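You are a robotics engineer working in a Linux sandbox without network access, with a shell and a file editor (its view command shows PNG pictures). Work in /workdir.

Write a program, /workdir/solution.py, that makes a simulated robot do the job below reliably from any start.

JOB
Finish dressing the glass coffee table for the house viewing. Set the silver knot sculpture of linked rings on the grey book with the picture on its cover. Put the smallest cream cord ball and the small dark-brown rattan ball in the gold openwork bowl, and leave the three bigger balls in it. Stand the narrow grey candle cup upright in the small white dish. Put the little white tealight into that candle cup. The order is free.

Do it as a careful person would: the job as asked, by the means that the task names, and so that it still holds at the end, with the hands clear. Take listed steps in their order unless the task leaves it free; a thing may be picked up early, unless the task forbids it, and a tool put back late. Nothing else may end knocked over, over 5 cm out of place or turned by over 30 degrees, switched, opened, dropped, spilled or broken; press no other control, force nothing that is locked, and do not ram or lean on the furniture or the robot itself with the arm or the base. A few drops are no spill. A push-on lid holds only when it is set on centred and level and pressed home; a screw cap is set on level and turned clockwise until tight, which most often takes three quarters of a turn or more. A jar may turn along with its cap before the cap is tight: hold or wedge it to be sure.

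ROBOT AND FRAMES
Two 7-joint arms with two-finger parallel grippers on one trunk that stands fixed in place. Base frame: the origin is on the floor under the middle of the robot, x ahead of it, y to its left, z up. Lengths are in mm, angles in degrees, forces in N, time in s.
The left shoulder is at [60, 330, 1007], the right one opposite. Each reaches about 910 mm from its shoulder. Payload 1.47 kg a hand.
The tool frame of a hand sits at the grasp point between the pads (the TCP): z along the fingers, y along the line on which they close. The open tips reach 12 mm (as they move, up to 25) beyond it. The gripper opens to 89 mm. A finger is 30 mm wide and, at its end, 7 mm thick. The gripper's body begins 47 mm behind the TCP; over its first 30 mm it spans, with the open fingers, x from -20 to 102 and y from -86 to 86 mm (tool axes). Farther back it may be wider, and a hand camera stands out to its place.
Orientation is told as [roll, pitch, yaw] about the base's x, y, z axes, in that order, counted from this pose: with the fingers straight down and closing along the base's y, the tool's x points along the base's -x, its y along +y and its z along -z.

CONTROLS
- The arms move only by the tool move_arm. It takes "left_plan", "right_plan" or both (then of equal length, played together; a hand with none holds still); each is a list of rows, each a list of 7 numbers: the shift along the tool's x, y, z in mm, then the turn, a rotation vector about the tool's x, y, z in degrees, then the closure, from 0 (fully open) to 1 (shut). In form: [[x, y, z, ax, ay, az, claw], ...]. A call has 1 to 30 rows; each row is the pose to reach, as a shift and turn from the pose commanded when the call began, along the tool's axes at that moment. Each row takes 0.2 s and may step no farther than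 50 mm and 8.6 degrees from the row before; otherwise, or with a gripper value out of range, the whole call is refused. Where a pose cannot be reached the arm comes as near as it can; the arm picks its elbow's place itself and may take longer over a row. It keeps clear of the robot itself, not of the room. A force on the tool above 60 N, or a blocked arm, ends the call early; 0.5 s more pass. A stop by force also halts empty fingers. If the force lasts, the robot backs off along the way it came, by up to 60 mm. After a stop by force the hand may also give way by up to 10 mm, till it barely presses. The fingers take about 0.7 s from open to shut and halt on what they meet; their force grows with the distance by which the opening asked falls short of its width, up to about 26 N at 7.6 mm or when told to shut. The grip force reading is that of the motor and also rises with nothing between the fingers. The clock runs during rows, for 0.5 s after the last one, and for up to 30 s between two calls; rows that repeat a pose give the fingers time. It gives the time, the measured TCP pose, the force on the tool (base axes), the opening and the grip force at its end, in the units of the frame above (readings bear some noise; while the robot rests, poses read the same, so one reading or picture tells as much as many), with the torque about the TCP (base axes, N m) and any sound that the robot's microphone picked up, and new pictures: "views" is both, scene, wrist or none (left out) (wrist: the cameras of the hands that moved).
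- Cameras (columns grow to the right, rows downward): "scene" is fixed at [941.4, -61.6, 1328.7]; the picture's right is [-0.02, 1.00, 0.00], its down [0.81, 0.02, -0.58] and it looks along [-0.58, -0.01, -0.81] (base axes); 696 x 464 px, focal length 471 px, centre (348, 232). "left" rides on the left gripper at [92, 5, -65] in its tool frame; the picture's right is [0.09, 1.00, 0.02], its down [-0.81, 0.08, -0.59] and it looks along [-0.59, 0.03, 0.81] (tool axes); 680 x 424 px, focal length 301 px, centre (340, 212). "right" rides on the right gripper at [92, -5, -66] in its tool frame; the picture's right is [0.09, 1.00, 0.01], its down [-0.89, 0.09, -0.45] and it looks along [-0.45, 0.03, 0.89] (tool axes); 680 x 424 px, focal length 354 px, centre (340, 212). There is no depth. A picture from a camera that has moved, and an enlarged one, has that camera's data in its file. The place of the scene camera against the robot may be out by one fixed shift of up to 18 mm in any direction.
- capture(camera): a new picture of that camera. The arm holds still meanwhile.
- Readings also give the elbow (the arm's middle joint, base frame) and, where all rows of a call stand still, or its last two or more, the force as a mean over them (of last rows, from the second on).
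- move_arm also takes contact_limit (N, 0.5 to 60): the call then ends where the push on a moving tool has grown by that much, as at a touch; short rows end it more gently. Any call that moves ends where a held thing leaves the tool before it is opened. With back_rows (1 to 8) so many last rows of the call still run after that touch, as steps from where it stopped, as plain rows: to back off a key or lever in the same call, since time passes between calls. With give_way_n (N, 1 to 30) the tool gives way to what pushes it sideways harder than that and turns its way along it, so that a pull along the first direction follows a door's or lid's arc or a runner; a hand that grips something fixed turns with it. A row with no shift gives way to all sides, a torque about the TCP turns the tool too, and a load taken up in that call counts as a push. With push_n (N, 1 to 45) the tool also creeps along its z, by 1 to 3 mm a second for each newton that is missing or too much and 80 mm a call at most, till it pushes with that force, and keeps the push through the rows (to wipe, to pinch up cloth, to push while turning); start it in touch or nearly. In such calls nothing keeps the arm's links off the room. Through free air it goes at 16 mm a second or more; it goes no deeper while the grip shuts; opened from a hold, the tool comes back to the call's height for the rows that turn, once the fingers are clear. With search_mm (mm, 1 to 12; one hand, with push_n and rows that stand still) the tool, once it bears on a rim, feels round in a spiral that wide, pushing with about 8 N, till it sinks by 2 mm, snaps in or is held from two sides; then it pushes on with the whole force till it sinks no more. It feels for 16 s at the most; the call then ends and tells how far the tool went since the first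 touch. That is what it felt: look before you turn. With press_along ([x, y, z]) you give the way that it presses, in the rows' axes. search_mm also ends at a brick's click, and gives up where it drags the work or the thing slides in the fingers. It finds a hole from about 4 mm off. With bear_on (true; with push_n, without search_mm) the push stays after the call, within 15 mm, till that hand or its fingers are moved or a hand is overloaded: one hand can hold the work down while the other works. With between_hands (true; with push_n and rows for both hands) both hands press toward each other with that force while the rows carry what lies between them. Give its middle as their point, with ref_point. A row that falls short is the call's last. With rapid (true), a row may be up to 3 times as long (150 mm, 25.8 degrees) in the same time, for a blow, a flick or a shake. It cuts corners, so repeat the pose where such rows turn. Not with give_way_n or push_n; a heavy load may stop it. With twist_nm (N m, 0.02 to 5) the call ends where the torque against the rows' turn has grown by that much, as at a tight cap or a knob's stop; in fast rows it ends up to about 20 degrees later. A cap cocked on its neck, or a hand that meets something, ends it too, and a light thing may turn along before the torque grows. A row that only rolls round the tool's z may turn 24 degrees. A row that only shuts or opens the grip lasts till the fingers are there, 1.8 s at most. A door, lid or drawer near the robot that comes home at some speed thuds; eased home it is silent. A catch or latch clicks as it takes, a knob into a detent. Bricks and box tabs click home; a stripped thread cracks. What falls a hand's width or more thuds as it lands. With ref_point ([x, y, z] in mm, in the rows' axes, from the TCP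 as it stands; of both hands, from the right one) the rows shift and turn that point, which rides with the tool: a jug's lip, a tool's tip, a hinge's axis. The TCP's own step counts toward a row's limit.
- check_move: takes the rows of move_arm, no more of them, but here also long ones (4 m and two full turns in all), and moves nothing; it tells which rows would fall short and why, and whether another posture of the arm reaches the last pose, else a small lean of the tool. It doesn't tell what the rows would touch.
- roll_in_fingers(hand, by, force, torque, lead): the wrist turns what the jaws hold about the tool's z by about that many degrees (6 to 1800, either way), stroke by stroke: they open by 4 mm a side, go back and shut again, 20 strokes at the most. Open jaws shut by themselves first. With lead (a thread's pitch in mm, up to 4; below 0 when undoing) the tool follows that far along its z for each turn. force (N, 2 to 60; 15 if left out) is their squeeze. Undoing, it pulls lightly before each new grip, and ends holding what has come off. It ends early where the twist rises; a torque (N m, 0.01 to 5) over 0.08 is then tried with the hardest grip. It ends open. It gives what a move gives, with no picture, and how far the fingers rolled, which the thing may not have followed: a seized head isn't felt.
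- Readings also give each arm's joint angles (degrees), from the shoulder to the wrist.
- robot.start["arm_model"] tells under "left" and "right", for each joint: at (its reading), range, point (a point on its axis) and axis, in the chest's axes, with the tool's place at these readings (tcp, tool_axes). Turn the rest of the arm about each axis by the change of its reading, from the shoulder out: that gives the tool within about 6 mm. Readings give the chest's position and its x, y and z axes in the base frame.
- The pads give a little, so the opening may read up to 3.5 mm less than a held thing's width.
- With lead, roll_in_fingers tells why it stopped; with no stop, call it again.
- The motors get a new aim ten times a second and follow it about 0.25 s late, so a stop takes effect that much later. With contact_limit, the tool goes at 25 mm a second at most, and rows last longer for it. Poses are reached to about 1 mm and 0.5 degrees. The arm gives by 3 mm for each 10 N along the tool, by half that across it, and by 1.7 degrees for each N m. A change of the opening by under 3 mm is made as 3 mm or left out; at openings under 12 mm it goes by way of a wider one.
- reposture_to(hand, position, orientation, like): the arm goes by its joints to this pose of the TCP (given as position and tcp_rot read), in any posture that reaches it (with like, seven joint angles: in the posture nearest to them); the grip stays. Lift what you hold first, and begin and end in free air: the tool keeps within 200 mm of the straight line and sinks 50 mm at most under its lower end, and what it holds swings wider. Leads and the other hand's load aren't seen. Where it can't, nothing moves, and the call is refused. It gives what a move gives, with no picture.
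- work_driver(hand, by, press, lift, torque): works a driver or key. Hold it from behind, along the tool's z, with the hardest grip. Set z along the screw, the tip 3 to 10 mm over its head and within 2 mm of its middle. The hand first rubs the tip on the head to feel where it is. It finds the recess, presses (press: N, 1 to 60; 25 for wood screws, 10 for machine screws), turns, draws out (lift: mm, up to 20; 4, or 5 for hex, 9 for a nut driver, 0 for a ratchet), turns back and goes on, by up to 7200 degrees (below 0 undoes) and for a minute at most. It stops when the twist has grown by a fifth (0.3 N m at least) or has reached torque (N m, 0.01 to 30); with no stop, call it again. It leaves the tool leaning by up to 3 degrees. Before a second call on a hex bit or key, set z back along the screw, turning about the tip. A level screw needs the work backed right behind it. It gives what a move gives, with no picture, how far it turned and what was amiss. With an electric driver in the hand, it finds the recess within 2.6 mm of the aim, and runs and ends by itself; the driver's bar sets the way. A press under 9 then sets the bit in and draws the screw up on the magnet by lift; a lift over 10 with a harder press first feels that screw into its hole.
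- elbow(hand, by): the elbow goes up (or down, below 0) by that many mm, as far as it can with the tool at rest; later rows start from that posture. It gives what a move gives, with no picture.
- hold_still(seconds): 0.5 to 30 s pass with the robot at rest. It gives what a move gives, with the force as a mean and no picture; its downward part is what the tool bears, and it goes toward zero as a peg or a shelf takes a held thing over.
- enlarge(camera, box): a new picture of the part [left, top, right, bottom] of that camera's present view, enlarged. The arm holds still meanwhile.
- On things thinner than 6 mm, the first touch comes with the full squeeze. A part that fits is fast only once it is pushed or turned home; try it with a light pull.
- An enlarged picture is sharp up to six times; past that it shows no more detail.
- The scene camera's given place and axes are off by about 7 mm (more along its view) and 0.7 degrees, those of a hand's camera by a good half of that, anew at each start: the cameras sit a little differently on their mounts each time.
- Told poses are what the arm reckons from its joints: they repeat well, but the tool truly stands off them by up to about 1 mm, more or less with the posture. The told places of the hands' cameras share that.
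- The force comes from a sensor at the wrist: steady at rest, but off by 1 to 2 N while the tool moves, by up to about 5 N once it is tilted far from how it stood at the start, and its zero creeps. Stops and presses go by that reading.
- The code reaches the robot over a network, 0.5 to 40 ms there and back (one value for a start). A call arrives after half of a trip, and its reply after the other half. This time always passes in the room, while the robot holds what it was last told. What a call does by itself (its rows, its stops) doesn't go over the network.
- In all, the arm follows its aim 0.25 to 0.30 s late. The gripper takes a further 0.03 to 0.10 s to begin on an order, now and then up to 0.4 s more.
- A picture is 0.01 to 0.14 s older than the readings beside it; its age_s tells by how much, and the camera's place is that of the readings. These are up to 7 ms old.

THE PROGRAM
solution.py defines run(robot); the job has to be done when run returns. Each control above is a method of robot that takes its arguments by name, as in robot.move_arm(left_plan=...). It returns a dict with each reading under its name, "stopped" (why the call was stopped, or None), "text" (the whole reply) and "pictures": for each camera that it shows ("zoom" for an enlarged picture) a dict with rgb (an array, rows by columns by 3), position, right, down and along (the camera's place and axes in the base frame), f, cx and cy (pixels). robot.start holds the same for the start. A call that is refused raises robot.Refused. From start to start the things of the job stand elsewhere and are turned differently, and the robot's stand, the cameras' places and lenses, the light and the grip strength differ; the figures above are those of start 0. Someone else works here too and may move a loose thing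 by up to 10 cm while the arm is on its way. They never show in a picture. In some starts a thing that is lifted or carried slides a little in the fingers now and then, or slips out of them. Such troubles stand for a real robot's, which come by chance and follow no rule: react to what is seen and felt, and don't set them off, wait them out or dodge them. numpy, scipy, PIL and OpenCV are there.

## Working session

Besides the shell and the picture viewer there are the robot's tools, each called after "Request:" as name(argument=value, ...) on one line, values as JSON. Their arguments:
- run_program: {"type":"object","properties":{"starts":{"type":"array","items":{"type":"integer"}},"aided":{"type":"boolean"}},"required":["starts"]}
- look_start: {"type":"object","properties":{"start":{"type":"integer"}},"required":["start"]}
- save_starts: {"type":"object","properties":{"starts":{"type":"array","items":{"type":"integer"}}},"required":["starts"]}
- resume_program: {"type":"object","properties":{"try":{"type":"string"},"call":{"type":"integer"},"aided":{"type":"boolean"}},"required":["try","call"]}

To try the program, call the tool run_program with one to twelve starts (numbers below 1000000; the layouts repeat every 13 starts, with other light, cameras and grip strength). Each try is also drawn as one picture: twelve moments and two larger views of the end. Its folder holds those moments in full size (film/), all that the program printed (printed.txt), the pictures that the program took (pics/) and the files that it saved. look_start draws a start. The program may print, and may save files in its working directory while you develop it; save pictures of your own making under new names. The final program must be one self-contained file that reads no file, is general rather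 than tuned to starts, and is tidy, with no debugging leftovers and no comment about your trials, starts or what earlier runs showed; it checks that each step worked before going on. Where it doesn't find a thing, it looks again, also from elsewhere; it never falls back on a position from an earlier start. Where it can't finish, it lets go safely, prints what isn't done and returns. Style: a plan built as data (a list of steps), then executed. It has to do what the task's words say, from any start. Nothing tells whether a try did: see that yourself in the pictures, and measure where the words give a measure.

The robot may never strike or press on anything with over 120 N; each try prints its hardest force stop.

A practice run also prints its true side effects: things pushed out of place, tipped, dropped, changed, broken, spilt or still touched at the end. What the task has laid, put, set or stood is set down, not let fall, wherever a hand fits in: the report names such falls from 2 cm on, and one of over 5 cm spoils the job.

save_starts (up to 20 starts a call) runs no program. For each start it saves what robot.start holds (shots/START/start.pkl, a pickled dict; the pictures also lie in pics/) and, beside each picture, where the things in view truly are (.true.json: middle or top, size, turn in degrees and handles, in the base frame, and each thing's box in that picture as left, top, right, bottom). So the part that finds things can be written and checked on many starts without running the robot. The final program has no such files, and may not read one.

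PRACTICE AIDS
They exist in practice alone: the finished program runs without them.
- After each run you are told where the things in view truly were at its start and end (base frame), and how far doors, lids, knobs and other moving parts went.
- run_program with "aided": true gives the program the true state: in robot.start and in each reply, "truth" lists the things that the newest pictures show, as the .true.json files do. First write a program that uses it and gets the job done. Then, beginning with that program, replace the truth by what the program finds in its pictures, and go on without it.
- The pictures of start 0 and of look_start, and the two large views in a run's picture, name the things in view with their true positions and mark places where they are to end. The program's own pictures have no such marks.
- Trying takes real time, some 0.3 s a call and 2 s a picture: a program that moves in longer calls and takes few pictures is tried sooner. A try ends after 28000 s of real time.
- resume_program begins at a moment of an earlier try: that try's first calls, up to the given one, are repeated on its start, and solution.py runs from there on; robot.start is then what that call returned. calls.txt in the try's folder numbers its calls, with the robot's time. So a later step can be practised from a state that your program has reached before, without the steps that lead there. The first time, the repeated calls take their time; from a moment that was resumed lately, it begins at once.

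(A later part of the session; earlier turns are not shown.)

```bash
cd /workdir && cat src/00_head.py src/10_view.py src/20_shape.py
```

```text
"""Dress the glass coffee table: knot on the book, small balls in the bowl, cup in the dish, tealight in the cup.

Things are found by matching the outlines of simple shape models against the edges in the hand
cameras' pictures. Lengths are in mm, angles in degrees, all in the base frame.
"""
import copy
import itertools
from dataclasses import dataclass, field, replace
from typing import Callable, NamedTuple

import cv2
import numpy as np
from scipy import ndimage
from scipy.optimize import least_squares
from scipy.spatial.transform import Rotation

HANDS = ("left", "right")
SIDE = {"left": 1.0, "right": -1.0}
UP = np.array([0.0, 0.0, 1.0])
FINGERS_DOWN = np.diag([-1.0, 1.0, -1.0])
FULL_OPENING = 89.0
CHEST_FRONT = 168.0
PARKED = np.array([400.0, 480.0, 760.0])


# ---------------------------------------------------------------- geometry

def unit(v):
    return v / np.maximum(np.linalg.norm(v, axis=-1, keepdims=True), 1e-9)


def turn(axes, angles):
    return Rotation.from_euler(axes, angles, degrees=True).as_matrix()


def heading(v):
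    return np.degrees(np.arctan2(v[..., 1], v[..., 0]))


def direction(yaw):
    return np.array([np.cos(np.radians(yaw)), np.sin(np.radians(yaw)), 0.0])


def wrapped(angle):
    return (angle + 180.0) % 360.0 - 180.0


def flat_distance(a, b):
    return float(np.hypot(a[0] - b[0], a[1] - b[1]))


def tip_reach(opening):
    """How far the fingertips stand beyond the TCP: they swing on 55 mm links."""
    return float(np.sqrt(55.0 ** 2 - (opening / 2 - 9.5) ** 2) - 30.2)


def mirrored(blocks):
    """The points of each block of x, y and z values, on both sides of the tool."""
    return [np.array(list(itertools.product(*block))) * [1, side, 1] for block in blocks for side in (1, -1)]


def finger_blocks(opening):
    tip, pad = tip_reach(opening), opening / 2
    return mirrored([((-15, 0, 15), (pad, pad + 7), (tip - 12, tip)),
                     ((-15, 0, 15), (pad, pad + 13), (tip - 45, tip - 14)),
                     ((-12, 12), (pad, pad + 42), (-75, tip - 45)),
                     ((-20, 20), (0, 50), (-75, -47))])


def hand_points(opening):
    """Points all over the fingers, the camera and the body of a hand, in the tool's frame."""
    return np.concatenate(finger_blocks(opening) + mirrored([((50, 80, 105), (8, 25), (-47,)),
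                                                             ((-60,), (18,), (-85, -120)),
                                                             ((-35, 110), (45,), (-80, -140))]))


# ---------------------------------------------------------------- pictures

class View:
    """One picture of a hand camera, with the pose of the hand and the camera's mount error."""

    def __init__(self, picture, hand, pose, opening, mount):
        self.rgb = np.ascontiguousarray(picture["rgb"])
        self.hand, self.pose = hand, pose
        self.focal = picture["f"]
        self.middle = np.array([picture["cx"], picture["cy"]]) - 0.5
        self.told_eye = np.array(picture["position"], float)
        self.told_axes = np.column_stack([picture["right"], picture["down"], picture["along"]])
        self.set_mount(mount)
        self.share = 0.5  # how much of an outline has to show for a full score
        self.clear = np.pad(np.ones(np.subtract(self.rgb.shape[:2], 12), bool), 6)
        for block in finger_blocks(opening):
            self._cover(self.project(pose[0] + block @ pose[1].T))
        # Log brightness and two colour differences: in these, shade only adds an offset.
        red, green, blue = np.moveaxis(np.log(self.rgb.astype(np.float32) + 20.0), -1, 0)
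        self.tones = np.dstack([(red + green + blue) / 3, red - blue, (red + blue) / 2 - green])

    def set_mount(self, mount):
        self.eye = self.told_eye + self.told_axes @ mount[:3]
        self.axes = self.told_axes @ Rotation.from_rotvec(mount[3:], degrees=True).as_matrix()

    def project(self, points):
        local = (points - self.eye) @ self.axes
        return local[..., :2] / np.maximum(local[..., 2:], 1.0) * self.focal + self.middle

    def pixels_per_mm(self, place):
        return self.focal / max(np.linalg.norm(place - self.eye), 60.0)

    def rays(self, pixels):
        flat = (pixels - self.middle) / self.focal
        return unit(np.concatenate([flat, np.ones_like(flat[..., :1])], -1) @ self.axes.T)

    def outline(self, points, tangents, radii):
        """Pixels and edge normals of the outline of tubes (of sharp edges, where the radius is 0)."""
        local = np.moveaxis((points - self.eye) @ self.axes, -1, 0).astype(np.float32, order="C")
        tx, ty, tz = np.moveaxis(tangents @ self.axes, -1, 0).astype(np.float32, order="C")
        distance = np.sqrt((local * local).sum(0))
        sx, sy, sz = sight = local / distance
        side = np.stack([ty * sz - tz * sy, tz * sx - tx * sz, tx * sy - ty * sx])
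        sine = np.clip(radii.astype(np.float32) / distance, -0.9, 0.9)
        normal = side * np.sqrt((1 - sine * sine) / ((side * side).sum(0) + 1e-9)) - sight * sine
        local += normal * (sine * distance)
        pixels = local[:2] * (self.focal / np.maximum(local[2], 1e-3))
        normal = normal[:2] / np.sqrt(normal[0] ** 2 + normal[1] ** 2 + 1e-9)
        return np.moveaxis(pixels, 0, -1) + self.middle.astype(np.float32), np.moveaxis(normal, 0, -1)

    def cells(self, pixels):
        """Rows and columns of the pixels; those outside land on the border, which is never clear."""
        height, width = self.rgb.shape[:2]
        return (np.clip(pixels[..., 1] + 0.5, 0, height - 1).astype(np.intp),
                np.clip(pixels[..., 0] + 0.5, 0, width - 1).astype(np.intp))

    def _cover(self, pixels):
        hull = cv2.convexHull(np.clip(np.rint(pixels), -5000, 5000).astype(np.int32))
        covered = cv2.fillConvexPoly(np.zeros(self.clear.shape, np.uint8), hull, 1)
        self.clear = self.clear & (cv2.dilate(covered, np.ones((13, 13), np.uint8)) == 0)
        self._edges = {}

    def without(self, thing):
        """The same view, blind where the thing is."""
        view = copy.copy(self)
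        view._cover(thing.outline(self)[0])
        view.share = 0.25
        return view

    def shown(self, thing):
        """The share of the thing's outline that is in plain sight."""
        return self.clear[self.cells(thing.outline(self)[0])].mean()

    def edges(self, blur):
        """Per pixel the edge normal as a doubled-angle vector: of length near 1 on a clear edge, else near 0."""
        if blur not in self._edges:
            tones = cv2.GaussianBlur(self.tones, (0, 0), max(0.7, 0.4 * blur))
            gx, gy = (cv2.Scharr(tones, cv2.CV_32F, *order, scale=1 / 32) for order in ((1, 0), (0, 1)))
            tensor = np.dstack([(gx * gx - gy * gy).sum(-1), (2 * gx * gy).sum(-1), (gx * gx + gy * gy).sum(-1)])
            tensor *= self.clear[..., None] / np.sqrt(tensor[..., 2:] + 1e-4)
            tensor = cv2.GaussianBlur(tensor, (0, 0), blur)
            self._edges[blur] = tensor[..., :2] / (tensor[..., 2:] + 0.012 / np.sqrt(blur, dtype=np.float32))
        return self._edges[blur]

    def nearest_edges(self, pixels, normals, reach):
        """Shift along each normal to the most likely edge within reach (pixels), and how far that edge is trusted."""
        steps = np.arange(-np.ceil(reach) - 2, np.ceil(reach) + 2.1, 0.5)
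        line = pixels[:, None] + normals[:, None] * steps[:, None]
        along = normals[:, None, ::-1] * [1, -1]
        profile = np.mean([cv2.remap(self.tones, (line + k * along).astype(np.float32), None, cv2.INTER_LINEAR,
                                     borderMode=cv2.BORDER_REPLICATE) for k in (-2, -1, 0, 1, 2)], 0)
        slope = 2 * np.linalg.norm(ndimage.gaussian_filter1d(profile, 1.2, axis=1, order=1), axis=2)
        before, here, after = slope[:, :-2], slope[:, 1:-1], slope[:, 2:]
        merit = (here >= before) * (here > after) * here / (here + 0.04) * np.exp(-(steps[1:-1] / reach) ** 2)
        pick = np.arange(len(pixels)), merit.argmax(1)
        bend = np.minimum(before[pick] - 2 * here[pick] + after[pick], -1e-9)
        shift = steps[1:-1][pick[1]] + np.clip(0.25 * (before[pick] - after[pick]) / bend, -0.25, 0.25)
        return shift, merit[pick] * self.clear[self.cells(pixels)]


def ray_gaps(first, second, pixels_first, pixels_second):
    """For matched pixels of two views: by how many pixels their rays miss each other, and where they meet."""
    a, b = first.rays(pixels_first), second.rays(pixels_second)
    base = second.eye - first.eye
    across = np.cross(a, b)
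    sine = np.maximum(np.linalg.norm(across, axis=1), 1e-6)
    depth_a = (np.cross(base, b) * across).sum(1) / sine ** 2
    spread = np.hypot(np.linalg.norm(np.cross(base, a), axis=1), np.linalg.norm(np.cross(base, b), axis=1))
    return across @ base / spread * first.focal, first.eye + a * depth_a[:, None]


def match_views(views):
    """Pairs of views with the pixels at which they show the same features."""
    sift = cv2.SIFT_create(nfeatures=1200, contrastThreshold=0.012, enable_precise_upscale=True)
    features = []
    for view in views:
        keys, descriptors = sift.detectAndCompute(cv2.cvtColor(view.rgb, cv2.COLOR_RGB2GRAY), view.clear.astype(np.uint8))
        if len(keys) > 1:
            features.append((view, np.array([key.pt for key in keys]), unit(descriptors)))
    pairs = []
    for (first, at_first, look_first), (second, at_second, look_second) in itertools.combinations(features, 2):
        if np.linalg.norm(first.eye - second.eye) < 60:
            continue
        unlike = 1 - look_first @ look_second.T
        best, runner_up = np.partition(unlike, 1, axis=1)[:, :2].T
        distinct = best < 0.6 * runner_up
        a, b = at_first[distinct], at_second[unlike.argmin(1)[distinct]]
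        gaps, points = ray_gaps(first, second, a, b)
        good = (np.abs(gaps) < 9) & (points[:, 2] > -80) & (points[:, 2] < 620)
        if good.sum() >= 8:
            pairs.append((first, second, a[good], b[good]))
    return pairs


def calibrate(views):
    """Find each hand camera's mount error, so that rays to shared features meet; also gives these features in space."""
    pairs = match_views(views)
    expected = np.tile([4.0, 4.0, 4.0, 0.4, 0.4, 0.4], 2)

    def misfit(values):
        for view in views:
            view.set_mount(values.reshape(2, 6)[HANDS.index(view.hand)])
        return np.concatenate([ray_gaps(*pair)[0] for pair in pairs] + [0.3 * values / expected] * 20)

    values = np.zeros(12)
    for tolerance in (2.0, 0.6):
        values = least_squares(misfit, values, loss="cauchy", f_scale=tolerance, x_scale=expected, max_nfev=12).x
    misfit(values)
    cloud = [points[np.abs(gaps) < 1.2] for gaps, points in (ray_gaps(*pair) for pair in pairs)]
    return dict(zip(HANDS, values.reshape(2, 6))), np.concatenate(cloud + [np.zeros((0, 3))])


# ---------------------------------------------------------------- shapes

@dataclass(frozen=True)
class Shape:
    """Samples of the lines that outline a thing; one with a facing shows only from that side."""
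    points: np.ndarray
    tangents: np.ndarray
    radii: np.ndarray
    facing: np.ndarray

    def __add__(self, other):
        return Shape(*(np.concatenate(pair) for pair in zip(vars(self).values(), vars(other).values())))

    def thinned(self, count):
        picks = np.unique(np.linspace(0, len(self.points), count, endpoint=False).astype(int))
        return Shape(*(values[picks] for values in vars(self).values()))


def oval(centre, first, second, count, tube=0.0, outward=False):
    angles = np.linspace(0, 2 * np.pi, count, endpoint=False)[:, None]
    spokes = np.cos(angles) * first + np.sin(angles) * second
    return Shape(spokes + centre, unit(np.cos(angles) * second - np.sin(angles) * first),
                 np.full(count, tube), unit(spokes) * outward)


def circle(radius, height, count, **more):
    return oval(UP * height, [radius, 0, 0], [0, radius, 0], count, **more)


def sphere(radius, centre=0 * UP):
    return oval(centre, [1e-3, 0, 0], [0, 1e-3, 0], 40, radius)


def line(start, end, count, tube=0.0):
    points = np.linspace(start, end, 2 * count + 1)[1::2]
    return Shape(points, np.tile(unit(np.subtract(end, start)), (count, 1)), np.full(count, tube), 0 * points)


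def flanks(radius, height, count):
    return line(0 * UP, height * UP, count, radius) + line(0 * UP, height * UP, count, -radius)


def rectangle(left, right, near, far, count):
    corners = [[left, near, 0.0], [right, near, 0.0], [right, far, 0.0], [left, far, 0.0]]
    return joined(line(corners[k - 1], corners[k], count) for k in range(4))


def joined(shapes):
    first, *rest = shapes
    return sum(rest, first)


def tube_oval(centre, first, second, count, tube):
    return oval(centre, first, second, count, tube) + oval(centre, first, second, count, -tube)


KNOT_TUBE = 10.2
KNOT_RINGS = np.array([  # centre and two half axes of each ring
    [[-61.8, 0.1, 11.4], [40.1, 2.3, -0.6], [-1.0, 34.4, 1.9]],
    [[-23.1, -0.9, 42.7], [13.5, 28.8, -1.5], [-10.0, 1.7, 30.6]],
    [[11.2, -0.8, 38.3], [-8.0, 23.9, 0.1], [4.1, -0.2, 24.4]],
    [[46.0, -0.9, 41.9], [32.6, 19.0, 15.0], [3.0, -11.3, 24.8]],
    [[61.6, -0.7, 10.9], [40.6, -0.5, 2.0], [0.3, 34.4, 1.8]]])


def knot_shape():
    """The outlines of the rings, without the stretches that lie under other rings."""
    shape = joined(tube_oval(*ring, 26, KNOT_TUBE) for ring in KNOT_RINGS)
    flank = shape.points + shape.radii[:, None] * unit(np.cross(shape.tangents, -UP))
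    apart = shape.points[None] - flank[:, None]
    covered = ((np.hypot(apart[..., 0], apart[..., 1]) < KNOT_TUBE - 2) & (apart[..., 2] > 0)).any(1)
    return Shape(*(values[~covered] for values in vars(shape).values()))


@dataclass(frozen=True, eq=False)
class Kind:
    """What one sort of thing looks like at its usual size, and how it is searched for."""
    name: str
    shape: Shape
    half: tuple          # half its length and width
    bottom: float
    top: float
    step: float          # mesh of the search grid
    enough: float        # the support from which it counts as found
    yaws: tuple = (0.0,)
    boxy: bool = False
    lumps: tuple = ()    # centres and radius of the spheres that make it up; with none it is a plain block


BOOK = Kind("grey book", rectangle(-120, 120, -93, 93, 12) + rectangle(-96, 96, -71, 38, 9)
            + line([-96, -27, 0.0], [96, -27, 0.0], 14), (120, 93), -22, 0, 8, 0.5, tuple(range(0, 360, 6)), True)
UNDER_BOOK = Kind("black book", rectangle(-145, 145, -115.5, 115.5, 16),
                  (145, 115.5), -36, 0, 5, 0.3, tuple(range(-90, 90, 3)), True)
BIG_BALLS = np.array([49 * direction(yaw) + 73 * UP for yaw in (0, 120, 240)])
BOWL = Kind("bowl", circle(166, 134, 60, tube=-3.5) + joined(sphere(42.3, centre) for centre in BIG_BALLS),
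            (173, 173), 0, 139, 8, 0.25, tuple(range(-60, 60, 10)), lumps=(BIG_BALLS, 42.3))
DISH = Kind("dish", circle(49.5, 22, 48), (50, 50), 0, 22, 5, 0.5)
CUP = Kind("candle cup", circle(31, 84, 28) + circle(27, 84, 28) + circle(29.3, 5, 20, outward=True) + flanks(30.3, 84, 7),
           (31, 31), 0, 84, 5, 0.42)
TEALIGHT = Kind("tealight", circle(17, 14.5, 32), (17.3, 17.3), 0, 15.4, 3.5, 0.5)
KNOT = Kind("knot", knot_shape(), (112, 46), 0, 84, 8, 0.27, tuple(range(0, 360, 10)), True,
            (joined(oval(*ring, 24) for ring in KNOT_RINGS).points, KNOT_TUBE))
RATTAN_BALL = Kind("rattan ball", sphere(31.5), (31.5, 31.5), -31, 31.5, 5, 0.4, lumps=(np.zeros((1, 3)), 31.5))
CORD_BALL = replace(RATTAN_BALL, name="cord ball", enough=0.33)
SMALL_BALLS = (RATTAN_BALL, CORD_BALL)
DISH_FLOOR = 7.5


def bowl_lining(offset):
    """Radii and heights of the surface that runs inside the bowl's wall at the given distance."""
    radii = np.linspace(0, 166, 30)
    slope = np.arctan(250 * radii / 166 ** 2)
    return radii - (offset + 4) * np.sin(slope), 9 + 125 * (radii / 166) ** 2 + (offset + 4) * np.cos(slope)


@dataclass(frozen=True, eq=False)
class Thing:
    """A thing of some kind at a pose and size, with how well the pictures bear that out."""
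    kind: Kind
    place: np.ndarray
    axes: np.ndarray = field(default_factory=lambda: np.eye(3))
    scale: np.ndarray = field(default_factory=lambda: np.ones(3))
    score: float = 0.0

    def point(self, local):
        return self.place + (self.scale * local) @ self.axes.T

    def outline(self, view):
        shape = self.kind.shape
        return view.outline(self.point(shape.points), shape.tangents @ self.axes.T, shape.radii * self.scale[1])

    def faces(self, view):
        shape = self.kind.shape
        return ((view.eye - self.point(shape.points)) * (shape.facing @ self.axes.T)).sum(1) >= 0

    def varied(self, change):
        """Shifted by change[:3], turned by change[3:6], grown by change[6] percent and stretched by change[7:]."""
        return replace(self, place=self.place + change[:3], scale=self.scale * (1 + (change[6] + change[7:]) / 100),
                       axes=Rotation.from_rotvec(change[3:6], degrees=True).as_matrix() @ self.axes)

    def gap(self, points):
        """Level distance of points from the thing's footprint; below 0 inside it."""
        local = np.abs((points - self.middle) @ turn("z", self.yaw))[..., :2]
        if not self.kind.boxy:
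            return np.linalg.norm(local, axis=-1) - self.radius
        beyond = local - self.scale[:2] * self.kind.half
        return np.linalg.norm(np.maximum(beyond, 0), axis=-1) + np.minimum(beyond.max(-1), 0)

    def distance(self, points):
        """Distance of points from the thing and from all that is under it; below 0 inside."""
        gap, above = self.gap(points), points[..., 2] - self.top
        distance = block = np.hypot(np.maximum(gap, 0), np.maximum(above, 0)) + np.minimum(np.maximum(gap, above), 0)
        if self.kind.lumps:
            centres, radius = self.kind.lumps
            apart = points[block < 20][:, None] - self.point(centres)
            apart[..., 2] = np.maximum(apart[..., 2], 0)
            distance = block.copy()
            distance[block < 20] = np.linalg.norm(apart, axis=-1).min(1) - radius * self.scale[0]
        if self.kind is BOWL:
            spoke = gap + self.radius
            wall = self.bottom + self.scale[2] * np.interp(spoke / self.scale[0], *bowl_lining(0))
            distance = np.minimum(distance, np.maximum(block, (points[..., 2] - wall) / np.hypot(1, spoke / 110)))
        return distance

    def carried(self, start, end):
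        """Where the thing is once the hand that holds it has gone from one pose to another."""
        rotation = end.axes @ start.axes.T
        return replace(self, place=end.position + rotation @ (self.place - start.position), axes=rotation @ self.axes)

    @property
    def middle(self):
        return self.point(UP * (self.kind.bottom + self.kind.top) / 2)

    @property
    def radius(self):
        return float(self.kind.half[0] * self.scale[0])

    @property
    def top(self):
        return float(self.place[2] + self.kind.top * self.scale[2])

    @property
    def bottom(self):
        return float(self.place[2] + self.kind.bottom * self.scale[2])

    @property
    def yaw(self):
        return heading(self.axes[:, 0])

    @property
    def tilt(self):
        return float(np.degrees(np.arccos(np.clip(self.axes[2, 2], -1, 1))))
```

```bash
cd /workdir && cat src/30_find.py src/40_arm.py src/50_room.py
```

```text
# ---------------------------------------------------------------- finding things

def support(views, thing, places, slack, samples=1000):
    """How well edges follow the thing's outline to within the slack, were it at each of the places (1 at best)."""
    shape = thing.kind.shape.thinned(samples)
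    offsets, tangents, facing = (v @ thing.axes.T for v in (thing.scale * shape.points, shape.tangents, shape.facing))
    extent = np.linalg.norm(offsets, axis=1).max() + np.abs(shape.radii).max()
    total, count = np.zeros(len(places)), np.zeros(len(places))
    for view in views:
        depth = np.maximum((places - view.eye) @ view.axes[:, 2], 1.0)[:, None]
        rows = np.flatnonzero((np.abs(view.project(places) - view.middle) < view.middle + extent * view.focal / depth).all(1))
        if not len(rows):
            continue
        wanted = slack * view.pixels_per_mm(places[rows].mean(0))
        edges = view.edges(min((1, 2, 3, 5, 8), key=lambda blur: abs(blur - wanted)))
        for part in np.array_split(rows, len(rows) * len(offsets) // 20000 + 1):
            pixels, normals = view.outline(places[part, None] + offsets, tangents, shape.radii * thing.scale[1])
            cells = view.cells(pixels)
            seen = view.clear[cells] & ((view.eye - places[part]) @ facing.T >= (offsets * facing).sum(1))
            edge, nx, ny = edges[cells], normals[..., 0], normals[..., 1]
            total[part] += ((edge[..., 0] * (nx * nx - ny * ny) + edge[..., 1] * (2 * nx * ny)) * seen).sum(1)
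            count[part] += seen.sum(1)
    return total / np.maximum(count, len(offsets) * views[0].share * (0.7 + 0.3 * len(views)))


def freedom(level=10.0, height=5.0, tilt=0.0, yaw=0.0, size=0.0, stretch=0.0):
    """How far a fit may change a thing, in the order of Thing.varied."""
    return np.array([level, level, height, tilt, tilt, yaw, size, stretch, stretch, stretch])


def refine(views, thing, limits, reach=5.0):
    """Pull the thing's outline onto the nearest edges."""
    free = np.flatnonzero(limits)
    stiffness = np.diag(1.0 / limits[free] ** 2)
    change = np.zeros(len(limits))
    views = [view for view in views if view.shown(thing)]
    for within in np.geomspace(reach, 1.5, 7):
        now = thing.varied(change)
        nudged = [thing.varied(change + 0.2 * np.eye(len(limits))[k]) for k in free]
        curvature, pull = stiffness.copy(), -stiffness @ change[free]
        for view in views:
            pixels, normals = now.outline(view)
            shift, trust = view.nearest_edges(pixels, normals, max(1.5, within * view.pixels_per_mm(now.place)))
            slopes = np.column_stack([((other.outline(view)[0] - pixels) * normals).sum(1) / 0.2 for other in nudged])
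            weighted = slopes * (0.5 * trust * now.faces(view))[:, None]
            curvature += weighted.T @ slopes
            pull += weighted.T @ shift
        change[free] += np.linalg.solve(curvature, pull)
    return thing.varied(change)


def scored(views, thing):
    return replace(thing, score=float(support(views, thing, thing.place[None], 1.0)[0]))


def polish(views, thing, limits):
    """Try places, yaws and sizes close by as well, since the nearest edges may be those of a texture or a gleam."""
    best = thing
    for step in (2.0, 1.0):
        places = grid(best.place, 2 * step, step, step * np.arange(-1, 2) if limits[2] else [0.0])
        yaws, sizes = (1.3 * step * np.arange(-1, 2) if limits[k] else [0.0] for k in (5, 6))
        variants = [best.varied(np.r_[np.zeros(5), yaw, size, np.zeros(3)]) for yaw in yaws for size in sizes]
        scores = np.array([support(views, variant, places, 0.6 * step, 130) for variant in variants])
        variant, place = np.unravel_index(scores.argmax(), scores.shape)
        best = replace(variants[variant], place=places[place])
    return max(thing, scored(views, refine(views, best, limits, 1.5)), key=lambda fit: fit.score)


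def grid(centre, reach, step, heights=(0.0,)):
    reach = np.broadcast_to(reach, 2)
    xs, ys = (step * np.arange(-(r // step), r // step + 1) for r in reach)
    return np.stack(np.meshgrid(xs, ys, heights), -1).reshape(-1, 3) + centre


def search(views, like, places, limits, tries=5):
    """The best fits, best first, of a thing like this one at any of the places."""
    kind = like.kind
    attitudes = [turn("z", like.yaw + yaw) for yaw in kind.yaws if len(views) > 1 or abs(wrapped(yaw)) <= 20]
    if not len(places):
        return []
    posed = [replace(like, axes=axes) for axes in attitudes]
    rough = np.array([support(views, thing, places, 0.55 * kind.step, 16) for thing in posed])
    promising = rough >= np.sort(rough, axis=None)[-min(rough.size, 300 + rough.size // 30)]
    scores = np.full(rough.shape, -1.0)
    for thing, row, picks in zip(posed, scores, promising):
        if picks.any():
            row[picks] = support(views, thing, places[picks], 0.45 * kind.step, 90)
    fits = []
    while len(fits) < tries and scores.max() > 0:
        attitude, index = np.unravel_index(scores.argmax(), scores.shape)
        fits.append(scored(views, refine(views, replace(posed[attitude], place=places[index]), limits, kind.step)))
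        alike = [np.trace(axes.T @ attitudes[attitude]) > 2.8 for axes in attitudes]
        scores[np.ix_(alike, np.linalg.norm(places - places[index], axis=1) < 2.6 * kind.step)] = -1.0
    return sorted(fits, key=lambda fit: -fit.score)


def outside(places, things, margin=0.0):
    for thing in things:
        places = places[thing.gap(places) > margin]
    return places


def surface_look(views, ball):
    """How rough a ball's face is all over and in all directions, and how brown it is."""
    looks = []
    for view in views:
        rim, _ = ball.outline(view)
        patch = rim.mean(0) + (rim - rim.mean(0)) * np.array([0.3, 0.55, 0.75])[:, None, None]
        cells = view.cells(patch.reshape(-1, 2))
        seen = view.clear[cells]
        if seen.mean() > 0.5:
            blur = 0.6 * view.pixels_per_mm(ball.place)
            brightness = cv2.GaussianBlur(view.tones[..., 0], (0, 0), blur)
            grain = np.sqrt(np.abs(cv2.cornerMinEigenVal(brightness, int(8 * blur) + 2))) * blur
            looks.append([np.percentile(grain[cells][seen], 25), np.median(view.tones[cells][seen, 1])])
    return np.median(looks, axis=0) if looks else np.zeros(2)


def find_book(views, cloud):
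    """The lettering on the cover is the densest level patch of features at a coffee table's height."""
    cloud = cloud[cloud[:, 2] > 300]
    for _ in range(3):
        if len(cloud) < 5:
            break
        near = (np.abs(cloud[:, None] - cloud[None]) < [100, 100, 3]).all(2)
        patch = near[near.sum(1).argmax()]
        centre = np.median(cloud[patch], axis=0)
        fits = search(views, Thing(BOOK, centre), grid(centre, 120, BOOK.step), freedom(yaw=8, size=6, stretch=3))
        if fits and fits[0].score >= BOOK.enough:
            return fits[0]
        cloud = cloud[~patch]
    return None


# ---------------------------------------------------------------- arms

class Setback(Exception):
    """Something did not go as planned, so the step has to start over."""


class Pose(NamedTuple):
    """Place and axes of the tool; also a stack of them."""
    position: np.ndarray
    axes: np.ndarray

    def shifted(self, by):
        return Pose(self.position + by, self.axes)

    def at_height(self, height):
        return self.shifted((height - self.position[2]) * UP)


def hand_axes(angles):
    """Fingers down with the camera toward a bearing, then leaning out toward it, then leaning sideways."""
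    return turn("ZYX", np.add(angles, [180, 0, 0])) @ FINGERS_DOWN


class Arm:
    """One arm with its gripper and its camera."""

    def __init__(self, robot, hand):
        self.robot, self.hand, self.reading = robot, hand, robot.start
        self.shoulder = np.array([60.0, 330.0 * SIDE[hand], 1007.0])
        self.mount = np.zeros(6)
        self.claw = 0.0
        self.load = None       # the thing in the fingers, as it stood when it was gripped
        self.grip_view = None  # the picture taken then

    @property
    def pose(self):
        return Pose(np.array(self.reading[f"{self.hand}_position"], float),
                    turn("xyz", self.reading[f"{self.hand}_tcp_rot"]) @ FINGERS_DOWN)

    @property
    def opening(self):
        return self.reading[f"{self.hand}_width"]

    @property
    def held(self):
        return self.load and self.load.carried(self.grip_view.pose, self.pose)

    @property
    def is_gripping(self):
        return self.opening > max(FULL_OPENING * (1 - self.claw) + 0.8, 8)

    def azimuth(self, position):
        return heading(position - self.shoulder)

    def spin(self, pose):
        """How far the hand is rolled from its natural posture, in which the camera is on the far side."""
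        return wrapped(heading(pose.axes[..., 0]) - self.azimuth(pose.position))

    def spare_reach(self, pose):
        """By how much the wrist stays within the stretch of the arm and ahead of the robot's chest."""
        fingers = pose.axes[..., 2]
        flange = pose.position - 247.0 * fingers - self.shoulder
        stretch = np.hypot((flange * fingers).sum(-1), np.linalg.norm(np.cross(flange, fingers), axis=-1) - 76.0)
        return np.minimum(648.0 - stretch, flange[..., 0] - 150.0 - 60.0 * np.maximum(fingers[..., 0], 0))

    def natural(self, position, spin=0.0, lean=0.0):
        return Pose(np.array(position, float), hand_axes([self.azimuth(position) + spin, lean, 0.0]))

    def path(self, start, end, pace):
        """Poses along a straight line, on which the hand never rolls through the wrist's stop."""
        first, last = (np.array([self.azimuth(pose.position) + self.spin(pose),
                                 *Rotation.from_matrix(pose.axes @ FINGERS_DOWN).as_euler("ZYX", degrees=True)[1:]])
                       for pose in (start, end))
        count = int(max(np.linalg.norm(end.position - start.position) / pace, np.linalg.norm(last - first) / 6.5)) + 1
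        return [Pose(start.position + part * (end.position - start.position), hand_axes(first + part * (last - first)))
                for part in np.arange(1, count + 1) / count]

    def play(self, rows, **options):
        plan = [[*map(float, row), self.claw] for row in rows]
        self.reading = self.robot.move_arm(**{f"{self.hand}_plan": plan}, **options)
        return self.reading["stopped"]

    def follow(self, waypoints, pace, **options):
        """Go through the waypoints at so many mm a row; tells why it stopped early, if it did."""
        poses = [pose for leg in zip([self.pose, *waypoints], waypoints) for pose in self.path(*leg, pace)]
        for first in range(0, len(poses), 24):
            position, axes = self.pose
            rows = [[*(pose.position - position) @ axes, *Rotation.from_matrix(axes.T @ pose.axes).as_rotvec(degrees=True)]
                    for pose in poses[first:first + 24]]
            if self.play(rows, **options):
                break
        return self.reading["stopped"]

    def go(self, *waypoints, pace=45.0, **options):
        stopped = self.follow(waypoints, pace, **options)
        if stopped:
            raise Setback(f"the {self.hand} arm was stopped ({stopped})")

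    def ease_to(self, pose, pace, force):
        """Go to the very pose, without touching anything on the way."""
        self.go(pose, pace=pace, contact_limit=force)
        if np.linalg.norm(self.pose.position - pose.position) > 4:
            raise Setback(f"the {self.hand} arm fell short")

    def set_opening(self, opening):
        self.claw = float(np.clip(1 - opening / FULL_OPENING, 0, 1))
        self.play(np.zeros((2, 6)))

    def wait(self, seconds):
        self.reading = self.robot.hold_still(seconds=seconds)

    def look(self):
        self.wait(0.5)
        picture = self.robot.capture(camera=self.hand)["pictures"][self.hand]
        return View(picture, self.hand, self.pose, self.opening, self.mount)

    def park(self):
        """Out to the side and into the natural posture, from which the wrist can roll far either way."""
        position, axes = self.natural(PARKED * [1, SIDE[self.hand], 1])
        if np.linalg.norm(position - self.pose.position) > 5:
            self.reading = self.robot.reposture_to(
                hand=self.hand, position=position.tolist(),
                orientation=Rotation.from_matrix(axes @ FINGERS_DOWN).as_euler("xyz", degrees=True).tolist(),
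                like=[float(-SIDE[self.hand] * self.azimuth(position)), 50, 0, 100, 0, 40, 0])


# ---------------------------------------------------------------- what stands where

SURVEYED = (BOOK, UNDER_BOOK, BOWL, DISH, CUP, KNOT, TEALIGHT, RATTAN_BALL, CORD_BALL)
CARRIED = (CUP, KNOT, TEALIGHT, RATTAN_BALL, CORD_BALL)
AREA_MIDDLE, AREA_REACH = np.array([500.0, 0.0, 0.0]), (340, 620)


class Room:
    """The table's height and the things on it, as last seen."""

    def __init__(self):
        self.table = None
        self.things = {}
        self.footholds = []

    def __getitem__(self, kind):
        if kind not in self.things:
            raise Setback(f"the {kind.name} is not to be seen")
        return self.things[kind]

    def note(self, thing):
        self.things[thing.kind] = thing

    def others(self, kind):
        return [thing for thing in self.things.values() if thing.kind is not kind]

    def resting(self, thing, places):
        """Those of the places outside the bowl where the thing could be, each at the height that it would have there."""
        ground, free = np.full(len(places), self.table), np.ones(len(places), bool)
        for other in self.others(thing.kind):
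            gap = other.gap(places)
            if other.kind in (BOOK, UNDER_BOOK):
                ground[gap < 0] = np.maximum(ground[gap < 0], other.top)
            elif other.kind is DISH:
                ground[gap < -10] = other.bottom + DISH_FLOOR
            elif other.kind is BOWL:
                free &= gap > -60
            elif other.kind.half[1] > 0.95 * thing.kind.half[1]:
                free &= gap > 5
        rise = np.where(np.abs(ground - thing.bottom) > 4, ground - thing.bottom, 0)
        return np.column_stack([places[:, :2], thing.place[2] + rise])[free]

    def nesting(self, ball, places):
        """Those of the places inside the bowl, each at the height at which a ball let down there meets the bowl or a ball."""
        bowl = self[BOWL]
        places = places[bowl.gap(places) < -45]
        spokes = (bowl.gap(places) + bowl.radius) / bowl.scale[0]
        heights = bowl.bottom + bowl.scale[2] * np.interp(spokes, *bowl_lining(ball.radius / bowl.scale[0]))
        for other in self.others(ball.kind):
            if other.kind.lumps:
                centres, radius = other.kind.lumps
                for centre in other.point(centres):
                    rise = (radius * other.scale[0] + ball.radius) ** 2 - ((places - centre)[:, :2] ** 2).sum(1)
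                    heights[rise > 0] = np.maximum(heights[rise > 0], centre[2] + np.sqrt(rise[rise > 0]))
        return np.column_stack([places[:, :2], heights])[heights < bowl.top]

    def nooks(self, ball, places):
        """Where a ball could lie in the bowl, given that the other balls yield a little."""
        places = self.nesting(ball, places)
        return np.concatenate([places + rise * UP for rise in (-21, -14, -7, 0, 7)])

    def best_fit(self, like, views, places):
        """The thing at the likeliest of the places, or None. Its height and size take several views to tell."""
        kind = like.kind
        limits = freedom(height=5 * (len(views) > 1), size=5 * (len(views) > 3), yaw=8 * (len(kind.yaws) > 1))
        fits = [fit for fit in search(views, like, places, limits) if fit.score >= kind.enough]
        if kind in SMALL_BALLS:
            looks = {fit: surface_look(views, fit) for fit in fits}
            fits = [fit for fit in fits if looks[fit][0] > 0.0055]
            fits.sort(key=lambda fit: -fit.score - (kind is RATTAN_BALL) * looks[fit][1])
        return polish(views, fits[0], limits) if fits else None

    def find_near(self, like, views, reach):
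        places = grid(like.place, reach, like.kind.step)
        if like.kind in SMALL_BALLS and lies_in_bowl(like, self[BOWL]):
            places = self.nooks(like, places)
        elif like.kind in CARRIED:
            places = self.resting(like, places)
        return self.best_fit(like, views, places)

    def find_anywhere(self, kind, views, cloud):
        if kind is BOOK:
            return find_book(views, cloud)
        if kind is UNDER_BOOK:
            book = self[BOOK]
            size = book.scale[:2].mean()
            return self.find_near(Thing(kind, book.place + BOOK.bottom * size * UP, scale=np.full(3, size)), views, 60)
        like = Thing(kind, AREA_MIDDLE + (self.table - kind.bottom) * UP)
        places = grid(like.place, AREA_REACH, kind.step)
        found = self.best_fit(like, views, self.resting(like, places))
        if found is None and kind in SMALL_BALLS:
            return self.best_fit(like, views, self.nooks(like, places))
        return found

    def take_stock(self, views, cloud):
        """Find everything anew in views of the whole table."""
        for kind in SURVEYED:
            known = self.things.pop(kind, None)
            found = (known and self.find_near(known, views, 15)) or self.find_anywhere(kind, views, cloud)
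            if found or (known and kind not in CARRIED):
                self.note(found or known)
            if self.table is None:
                self.table = self[BOOK].top + (BOOK.bottom + UNDER_BOOK.bottom) * self[BOOK].scale[:2].mean()
        standing = [thing for thing in self.things.values() if abs(thing.bottom - self.table) < 12]
        self.table = float(np.median([self.table] + [thing.bottom for thing in standing]))
        self.footholds += [thing.place[:2] for thing in standing]

    def way_stations(self, thing):
        """Free places, nearest first, on the grey book or between places where things have stood on the glass."""
        places = self.resting(thing, grid(thing.place, 400, 20))
        glass = cv2.convexHull(np.float32(self.footholds))
        on_glass = np.array([cv2.pointPolygonTest(glass, place[:2].tolist(), False) > 0 for place in places])
        on_book = self[BOOK].gap(places) < -thing.radius - 25
        others = self.others(thing.kind)
        places = np.concatenate([
            outside(places[on_glass], others, thing.radius + 15),
            outside(places[on_book], [other for other in others if other.top > self[BOOK].top], thing.radius + 15)])
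        return places[np.argsort(np.linalg.norm(places - thing.place, axis=1))]

    def skyline(self, thing, end):
        """The height of the tallest thing beside the straight way of a thing to a place."""
        way = np.linspace(thing.place, end, 30)
        return max([self.table] + [other.top for other in self.others(thing.kind) if other.gap(way).min() < 150])


def lies_in_bowl(ball, bowl):
    return bowl.gap(ball.place) < -40 and ball.bottom > bowl.bottom + 10


def stands_in_dish(cup, dish):
    return flat_distance(cup.place, dish.place) < 7 and cup.tilt < 6


def lies_in_cup(tealight, cup):
    return flat_distance(tealight.middle, cup.place) < 12


def sits_on_book(knot, book):
    return book.gap(knot.point(KNOT_RINGS[:, 0])).max() < -25
```

```bash
cd /workdir && cat src/60_plan.py src/70_job.py
```

```text
# ---------------------------------------------------------------- choosing grips and ways to set things down

BEARINGS = range(0, 360, 10)
ANY_WAY_UP = hand_axes(list(itertools.product(BEARINGS, range(-20, 31, 10), range(-20, 21, 10))))


class Hold(NamedTuple):
    """A way to hold a thing: the hand's pose or poses that give it, and how much against it there is."""
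    pose: Pose
    width: float
    cost: float = 0.0
    good: bool = True    # else the thing is better fetched nearer and gripped anew
    play: float = 22.0   # how much wider than the thing the fingers open

    @property
    def opening(self):
        return min(self.width + self.play, FULL_OPENING)


class Goal(NamedTuple):
    """Places at which a thing may be set down, each with a cost, and the yaws that it may have there."""
    places: np.ndarray
    costs: np.ndarray = np.zeros(1)
    yaws: tuple = tuple(BEARINGS)


def ball_holds(ball):
    """In the middle of the pads; nearer their tips where the ball lies too far off for that."""
    for beyond, cost in ((5, 0), (9, 1), (13, 4), (18, 10), (22, 20), (26, 40)):
        yield Hold(Pose(ball.place - beyond * ANY_WAY_UP[..., 2], ANY_WAY_UP), 2 * ball.radius, cost, beyond < 15)


def cup_holds(cup):
    for lean in range(-10, 36, 5):
        axes = cup.axes @ hand_axes([(bearing, lean, 0) for bearing in BEARINGS])
        for beyond, cost in ((0, 0), (10, 4)):
            yield Hold(Pose(cup.point(60 * UP) - beyond * axes[..., 2], axes), 2 * cup.radius, cost)


def tealight_holds(tealight):
    """By its upper part, so that it hangs into the cup's mouth, which is too narrow for the fingers."""
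    width = 2 * tealight.radius
    for lean in range(-10, 36, 5):
        axes = tealight.axes @ hand_axes([(bearing, lean, 0) for bearing in BEARINGS])
        tips = tealight.point(max(6.0, 2.5 + 15 * abs(np.sin(np.radians(lean)))) * UP)
        yield Hold(Pose(tips - tip_reach(width) * axes[..., 2], axes), width, (lean / 8) ** 2, good=lean == 0)


def knot_holds(knot):
    """By the top of the middle ring, under which it hangs level; the pads lie along that ring's slant."""
    for bearing, slant in ((110, -10), (290, 10)):
        for lean in (-10, 0, 10):
            axes = knot.axes @ hand_axes([(bearing, lean, slant)])
            top = knot.point(np.array([14.0, 3.5, 62.7]))
            yield Hold(Pose(top - 14 * axes[..., 2], axes), 2 * KNOT_TUBE * knot.scale[0], abs(lean) / 5, play=8)


def among_the_balls(room, ball):
    """The low places of the bowl, where the ball has no way to fall."""
    places = room.nesting(ball, grid(room[BOWL].place, 130, 4))
    places = places[np.argsort(places[:, 2])[:40]]
    return Goal(places, (places[:, 2] - places[0, 2]) / 2)


def middle_of_dish(room, cup):
    return Goal(room[DISH].point(DISH_FLOOR * UP)[None])


def mouth_of_cup(room, tealight):
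    heights = np.arange(-8.0, 8.0)
    return Goal(room[CUP].point(CUP.top * UP) + heights[:, None] * UP, 3 * (heights - heights[0]))


def middle_of_book(room, knot):
    book = room[BOOK]
    return Goal(book.place[None], yaws=tuple(book.yaw + half + off for half in (0, 180) for off in range(-30, 31, 10)))


def handiest(arm, poses, costs, opening, obstacles, table):
    """Cost and pose of the best of the hand's poses; the cost is infinite if none is within reach and clear."""
    spare, spin = arm.spare_reach(poses), np.abs(arm.spin(poses))
    lean = np.degrees(np.arccos(np.clip(-poses.axes[:, 2, 2], -1, 1)))
    costs = costs + (lean / 18) ** 2 + (spin / 70) ** 2 + np.maximum(15 - spare, 0) / 6
    rows = np.flatnonzero((spare > 1) & (spin < 130))
    best = np.inf, None
    for part in np.array_split(rows[np.argsort(costs[rows])], len(rows) // 300 + 1):
        if not len(part) or costs[part[0]] >= best[0]:
            break
        points = poses.position[part, None] + hand_points(opening) @ poses.axes[part].transpose(0, 2, 1)
        play = np.min([thing.distance(points).min(1) for thing in obstacles if thing.gap(poses.position[part]).min() < 180]
                      + [np.full(len(part), 12.0)], axis=0)
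        clear = (play > 2) & (points[..., 2].min(1) > table + 1) & (points[..., 0].min(1) > CHEST_FRONT)
        total = np.where(clear, costs[part] + (12 - play) ** 2 / 20, np.inf)
        if total.min() < best[0]:
            row = part[total.argmin()]
            best = total.min(), Pose(poses.position[row], poses.axes[row])
    return best


def best_set_down(arm, room, thing, hold, goal):
    """Cost and pose of the hand in which it best lets go of the thing at the goal."""
    if thing.kind in SMALL_BALLS:
        axes = ANY_WAY_UP
    else:
        axes = turn("z", np.array(goal.yaws)[:, None]) @ thing.axes.T @ hold.pose.axes
    offsets = axes @ ((thing.place - hold.pose.position) @ hold.pose.axes)
    poses = Pose((goal.places[:, None] - offsets).reshape(-1, 3), np.tile(axes, (len(goal.places), 1, 1)))
    opening = min(hold.width + 10, hold.opening)
    return handiest(arm, poses, np.repeat(goal.costs, len(axes)), opening, room.others(thing.kind), room.table)


def possible_holds(arm, room, thing, holds):
    for hold in holds(thing):
        cost, pose = handiest(arm, hold.pose, hold.cost, hold.opening, room.others(thing.kind), room.table)
        if pose:
            yield hold._replace(pose=pose, cost=cost)


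def best_move(arms, room, thing, holds, goal, fussy):
    """The arm and the hold with which the thing is best brought to the goal in one go, or None."""
    options = [(arm, hold) for arm in arms for hold in possible_holds(arm, room, thing, holds) if hold.good or not fussy]
    least, best = np.inf, None
    for arm, hold in sorted(options, key=lambda option: option[1].cost):
        if hold.cost < least:
            cost = hold.cost + best_set_down(arm, room, thing, hold, goal)[0]
            if cost < least:
                least, best = cost, (arm, hold)
    return best


# ---------------------------------------------------------------- the plan

class Step(NamedTuple):
    text: str
    thing: Kind
    target: Kind
    holds: Callable      # the ways to hold the thing
    goal: Callable       # where to let go of it
    done: Callable       # whether thing and target are as asked
    snug: bool = False   # it takes a last look to hit the target
    sinks: bool = False  # it goes out of sight in the target, where the fingers cannot follow


PLAN = [
    Step("put the rattan ball in the bowl", RATTAN_BALL, BOWL, ball_holds, among_the_balls, lies_in_bowl),
    Step("put the small cord ball in the bowl", CORD_BALL, BOWL, ball_holds, among_the_balls, lies_in_bowl),
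    Step("stand the candle cup in the dish", CUP, DISH, cup_holds, middle_of_dish, stands_in_dish, snug=True),
    Step("put the tealight into the cup", TEALIGHT, CUP, tealight_holds, mouth_of_cup, lies_in_cup, snug=True, sinks=True),
    Step("set the knot on the grey book", KNOT, BOOK, knot_holds, middle_of_book, sits_on_book),
]

SURVEY = [  # x, y, z, spin and lean of the left hand; the right one mirrors them
    (400, 330, 700, 0, 25), (620, 330, 700, 0, 25), (600, 160, 680, 70, 5), (620, 0, 690, 20, 25),
    (480, -80, 700, -50, 0), (400, 60, 680, 30, 25), (420, 190, 700, 100, 0)]
ATTEMPTS = 8
HEADROOM = 40.0  # kept under a carried thing, which may slide down in the fingers


# ---------------------------------------------------------------- carrying it out

class Job:
    def __init__(self, robot):
        self.robot = robot
        self.arms = [Arm(robot, hand) for hand in HANDS]
        self.room = Room()
        self.sunk = set()
        self.survey_shifts = itertools.cycle([0 * UP] + [50 * direction(yaw) for yaw in (180, 60, 300)])

    @property
    def travel_height(self):
        return self.room.table + 205

    def rise(self, arm):
        if self.room.table and arm.pose.position[2] < self.travel_height - 3:
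            arm.follow([arm.pose.at_height(self.travel_height)], 25)

    def make_way(self, arm):
        for other in self.arms:
            self.rise(other)
            if other is not arm:
                other.park()

    def survey(self):
        """Look over the whole table with both hands, each time from other places."""
        views, shift = [], next(self.survey_shifts)
        for arm in self.arms:
            self.make_way(arm)
            arm.park()
            side = SIDE[arm.hand]
            for x, y, z, spin, lean in SURVEY:
                arm.go(arm.natural(shift + [x, side * y, z], side * spin, lean))
                views.append(arm.look())
        mounts, cloud = calibrate(views)
        for arm in self.arms:
            arm.mount = mounts[arm.hand]
        self.room.take_stock(views, cloud)

    def peer(self, arm, pose, target):
        """A view of the target from about this pose, shifted so that a held thing does not hide it."""
        if not arm.held:
            arm.go(pose)
            return arm.look()
        blinkered = arm.grip_view.without(arm.load)

        def merit(shift):
            shown = blinkered.shown(target.carried(pose.shifted(shift), blinkered.pose))
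            return shown - np.linalg.norm(shift) / 800 - (arm.spare_reach(pose.shifted(shift)) < 20)

        arm.go(pose.shifted(max(grid(0 * UP, 90, 30), key=merit)), pace=30)
        return arm.look().without(arm.held)

    def look_around(self, thing):
        """Close views of the thing from three sides; a hand that holds something keeps it level."""
        arm = min(self.arms, key=lambda arm: (not arm.held, flat_distance(arm.shoulder, thing.place)))
        self.make_way(arm)
        lean, views = np.clip((thing.place[0] - 300) / 10, 0, 28), []
        for stance in ((-65, lean / 4), (0, lean), (65, lean / 4)):
            axes = arm.natural(thing.place, *stance).axes
            if arm.held:
                axes = turn("z", heading(axes[:, 0]) - heading(arm.pose.axes[:, 0])) @ arm.pose.axes
            x, y, _ = thing.place + axes @ [50, 0, -200]
            views.append(self.peer(arm, Pose(np.array([max(x, 270), y, max(self.travel_height, thing.top + 140)]), axes), thing))
        return views

    def relocate(self, kind, views=None):
        """Find the thing again, by close views, near where it was last; tells whether it is there."""
        known = self.room.things.get(kind)
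        found = known and self.room.find_near(known, views or self.look_around(known), 150)
        if found:
            self.room.note(found)
        return bool(found)

    def confirm(self, kind, view):
        """Correct the thing's place by the view; False if that shows it is no longer where it was."""
        known = self.room[kind]
        if view.shown(known) < 0.2:
            return True
        found = self.room.find_near(known, [view], 15)
        rival = self.room.find_near(known, [view], 110)
        if not found or flat_distance(found.place, known.place) > 12 or (rival and rival.score > found.score + 0.1):
            return False
        self.room.note(found)
        return True

    def choose(self, step):
        """The arm, the hold and the way station, if it takes one, for the next move of the step's thing."""
        room, thing = self.room, self.room[step.thing]
        goal = step.goal(room, thing)
        for fussy in (True, False):
            move = best_move(self.arms, room, thing, step.holds, goal, fussy)
            if move:
                return *move, None
            for place in room.way_stations(thing):
                farther = place + 8 * unit(thing.place - place) * [1, 1, 0]
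                if all(best_move(self.arms, room, replace(thing, place=there), step.holds, goal, fussy) for there in (farther, place)):
                    station = Goal(place[None])
                    move = best_move(self.arms, room, thing, step.holds, station, fussy=False)
                    if move:
                        return *move, station
        raise Setback(f"neither arm can bring the {thing.kind.name} there")

    def pick_up(self, arm, kind, hold):
        planned = self.room[kind]
        self.make_way(arm)
        grip = hold.pose
        for height in (self.travel_height, planned.top + 50):
            arm.go(grip.at_height(height))
            if not self.confirm(kind, arm.look()):
                raise Setback(f"the {kind.name} is not where it was")
            thing = self.room[kind]
            rotation = turn("z", (thing.yaw - planned.yaw) * kind.boxy)
            grip = Pose(thing.place + rotation @ (hold.pose.position - planned.place), rotation @ hold.pose.axes)
        arm.set_opening(hold.opening)
        arm.go(grip.at_height(planned.top + 35))
        arm.ease_to(grip, 4, 12 if kind is KNOT else 5)
        arm.set_opening(hold.width - 19 if kind in SMALL_BALLS else 0)
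        if not arm.is_gripping or arm.opening > hold.width + 7:
            raise Setback(f"the fingers did not close on the {kind.name}")
        arm.grip_view = arm.look()
        arm.load = refine([arm.grip_view], thing, freedom(level=3, height=0, yaw=2 * kind.boxy), 4)

    def carry(self, arm, hold, step, station):
        """Bring the held thing over its place, low but clear of everything; gives the pose in which to let go."""
        def rest():
            _, pose = best_set_down(arm, self.room, arm.held, hold._replace(pose=arm.pose), station or step.goal(self.room, arm.held))
            if not pose:
                raise Setback(f"the hand has no room to set the {step.thing.name} down")
            return pose

        end = rest()
        hang = max(arm.pose.position[2] - arm.held.bottom, 35)
        height = self.room.skyline(arm.held, end.position) + hang + HEADROOM
        arm.go(arm.pose.shifted(12 * UP), pace=4)
        arm.go(arm.pose.at_height(height), pace=25)
        if not station:
            view = self.peer(arm, end.at_height(height), self.room[step.target])
            if not self.confirm(step.target, view) and not self.relocate(step.target):
                raise Setback(f"the {step.target.name} is not where it was")
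            end = rest()
        arm.go(end.at_height(max(height, arm.pose.position[2])), end.shifted(HEADROOM * UP), pace=25)
        if not arm.is_gripping:
            raise Setback(f"the {step.thing.name} has slipped out")
        return end

    def check_aim(self, arm, step):
        """A last look, right above the target."""
        view, aimed_at = arm.look(), self.room[step.target]
        if not self.confirm(step.target, view.without(arm.held)) or flat_distance(aimed_at.place, self.room[step.target].place) > 5:
            raise Setback(f"the {step.target.name} has been moved")

    def set_down(self, arm, hold, rest):
        """Lower the held thing until its weight has left the hand, then let go."""
        arm.wait(0.5)
        weight = max(-arm.reading[f"{arm.hand}_contact_force"][2], 0)
        arm.follow([rest.shifted(4 * UP)], 3, contact_limit=max(3.0, weight))
        if not arm.follow([rest.shifted(-22 * UP)], 0.7, contact_limit=max(2.5, weight)):
            raise Setback(f"nothing was felt under the {arm.held.kind.name}")
        self.let_go(arm, min(hold.width + 12, hold.opening))

    def let_sink(self, arm, rest):
        """Hold the thing into the target's mouth and ease the grip before opening it, so that it goes straight down."""
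        arm.follow([rest], 2, contact_limit=3)
        if np.linalg.norm(arm.pose.position - rest.position) > 4:
            raise Setback(f"the {arm.held.kind.name} does not go in")
        arm.set_opening(arm.opening - 2)
        self.let_go(arm, FULL_OPENING)

    def let_go(self, arm, opening):
        if arm.held:
            self.room.note(arm.held)
        arm.load = None
        arm.set_opening(opening)
        self.rise(arm)
        if opening < FULL_OPENING:
            arm.set_opening(FULL_OPENING)

    def deliver(self, arm, hold, step, station):
        rest = self.carry(arm, hold, step, station)
        if step.snug and not station:
            self.check_aim(arm, step)
        if step.sinks and not station:
            self.let_sink(arm, rest)
        else:
            self.set_down(arm, hold, rest)

    def inspect(self, step, station):
        """See where the thing and its target are, now that the hand has let go."""
        room, views = self.room, self.look_around(self.room[step.thing])
        if self.relocate(step.thing, views):
            views = [view.without(room[step.thing]) for view in views]
        elif station or not step.sinks:
            raise Setback(f"the {step.thing.name} did not stay where it was put")
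        if not station and not self.relocate(step.target, views):
            raise Setback(f"the {step.target.name} is not where it was")
        if step.sinks and self.is_done(step):
            self.sunk.add(room.things.pop(step.thing).kind)

    def transfer(self, step):
        """One move of the step's thing; if that cannot be finished, the thing is put back."""
        arm, hold, station = self.choose(step)
        self.pick_up(arm, step.thing, hold)
        try:
            self.deliver(arm, hold, step, station)
        except Setback:
            if arm.held and arm.is_gripping:
                self.deliver(arm, hold, step, Goal(arm.load.place[None], yaws=(arm.load.yaw,)))
            raise
        self.inspect(step, station)

    def free_hands(self):
        """Set down what is still held, right where it is, and lift the hands clear."""
        for arm in self.arms:
            if arm.held and arm.is_gripping:
                arm.follow([arm.pose.at_height(self.room.table + 15)], 4, contact_limit=5)
            self.let_go(arm, arm.opening + 20 * arm.is_gripping)

    def is_done(self, step):
        things = self.room.things
        if step.thing not in things:
            return step.thing in self.sunk
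        return step.target in things and step.done(things[step.thing], things[step.target])

    def carry_out(self, step):
        """Move the step's thing until it is seen in its place; look again after every setback."""
        needed, setbacks = (step.thing, step.target), 0
        for _ in range(ATTEMPTS):
            try:
                known = all(self.relocate(kind) if setbacks else kind in self.room.things for kind in needed)
                if setbacks > 1 or not known:
                    self.survey()
                if not self.is_done(step):
                    self.transfer(step)
                if self.is_done(step):
                    return
                setbacks = 0
            except (Setback, self.robot.Refused) as trouble:
                print(f"{step.text}: {trouble}")
                self.free_hands()
                setbacks += 1


def run(robot):
    job = Job(robot)
    for step in PLAN:
        job.carry_out(step)
    job.make_way(None)
    for step in PLAN:
        if not job.is_done(step):
            print(f"not done: {step.text}")
```

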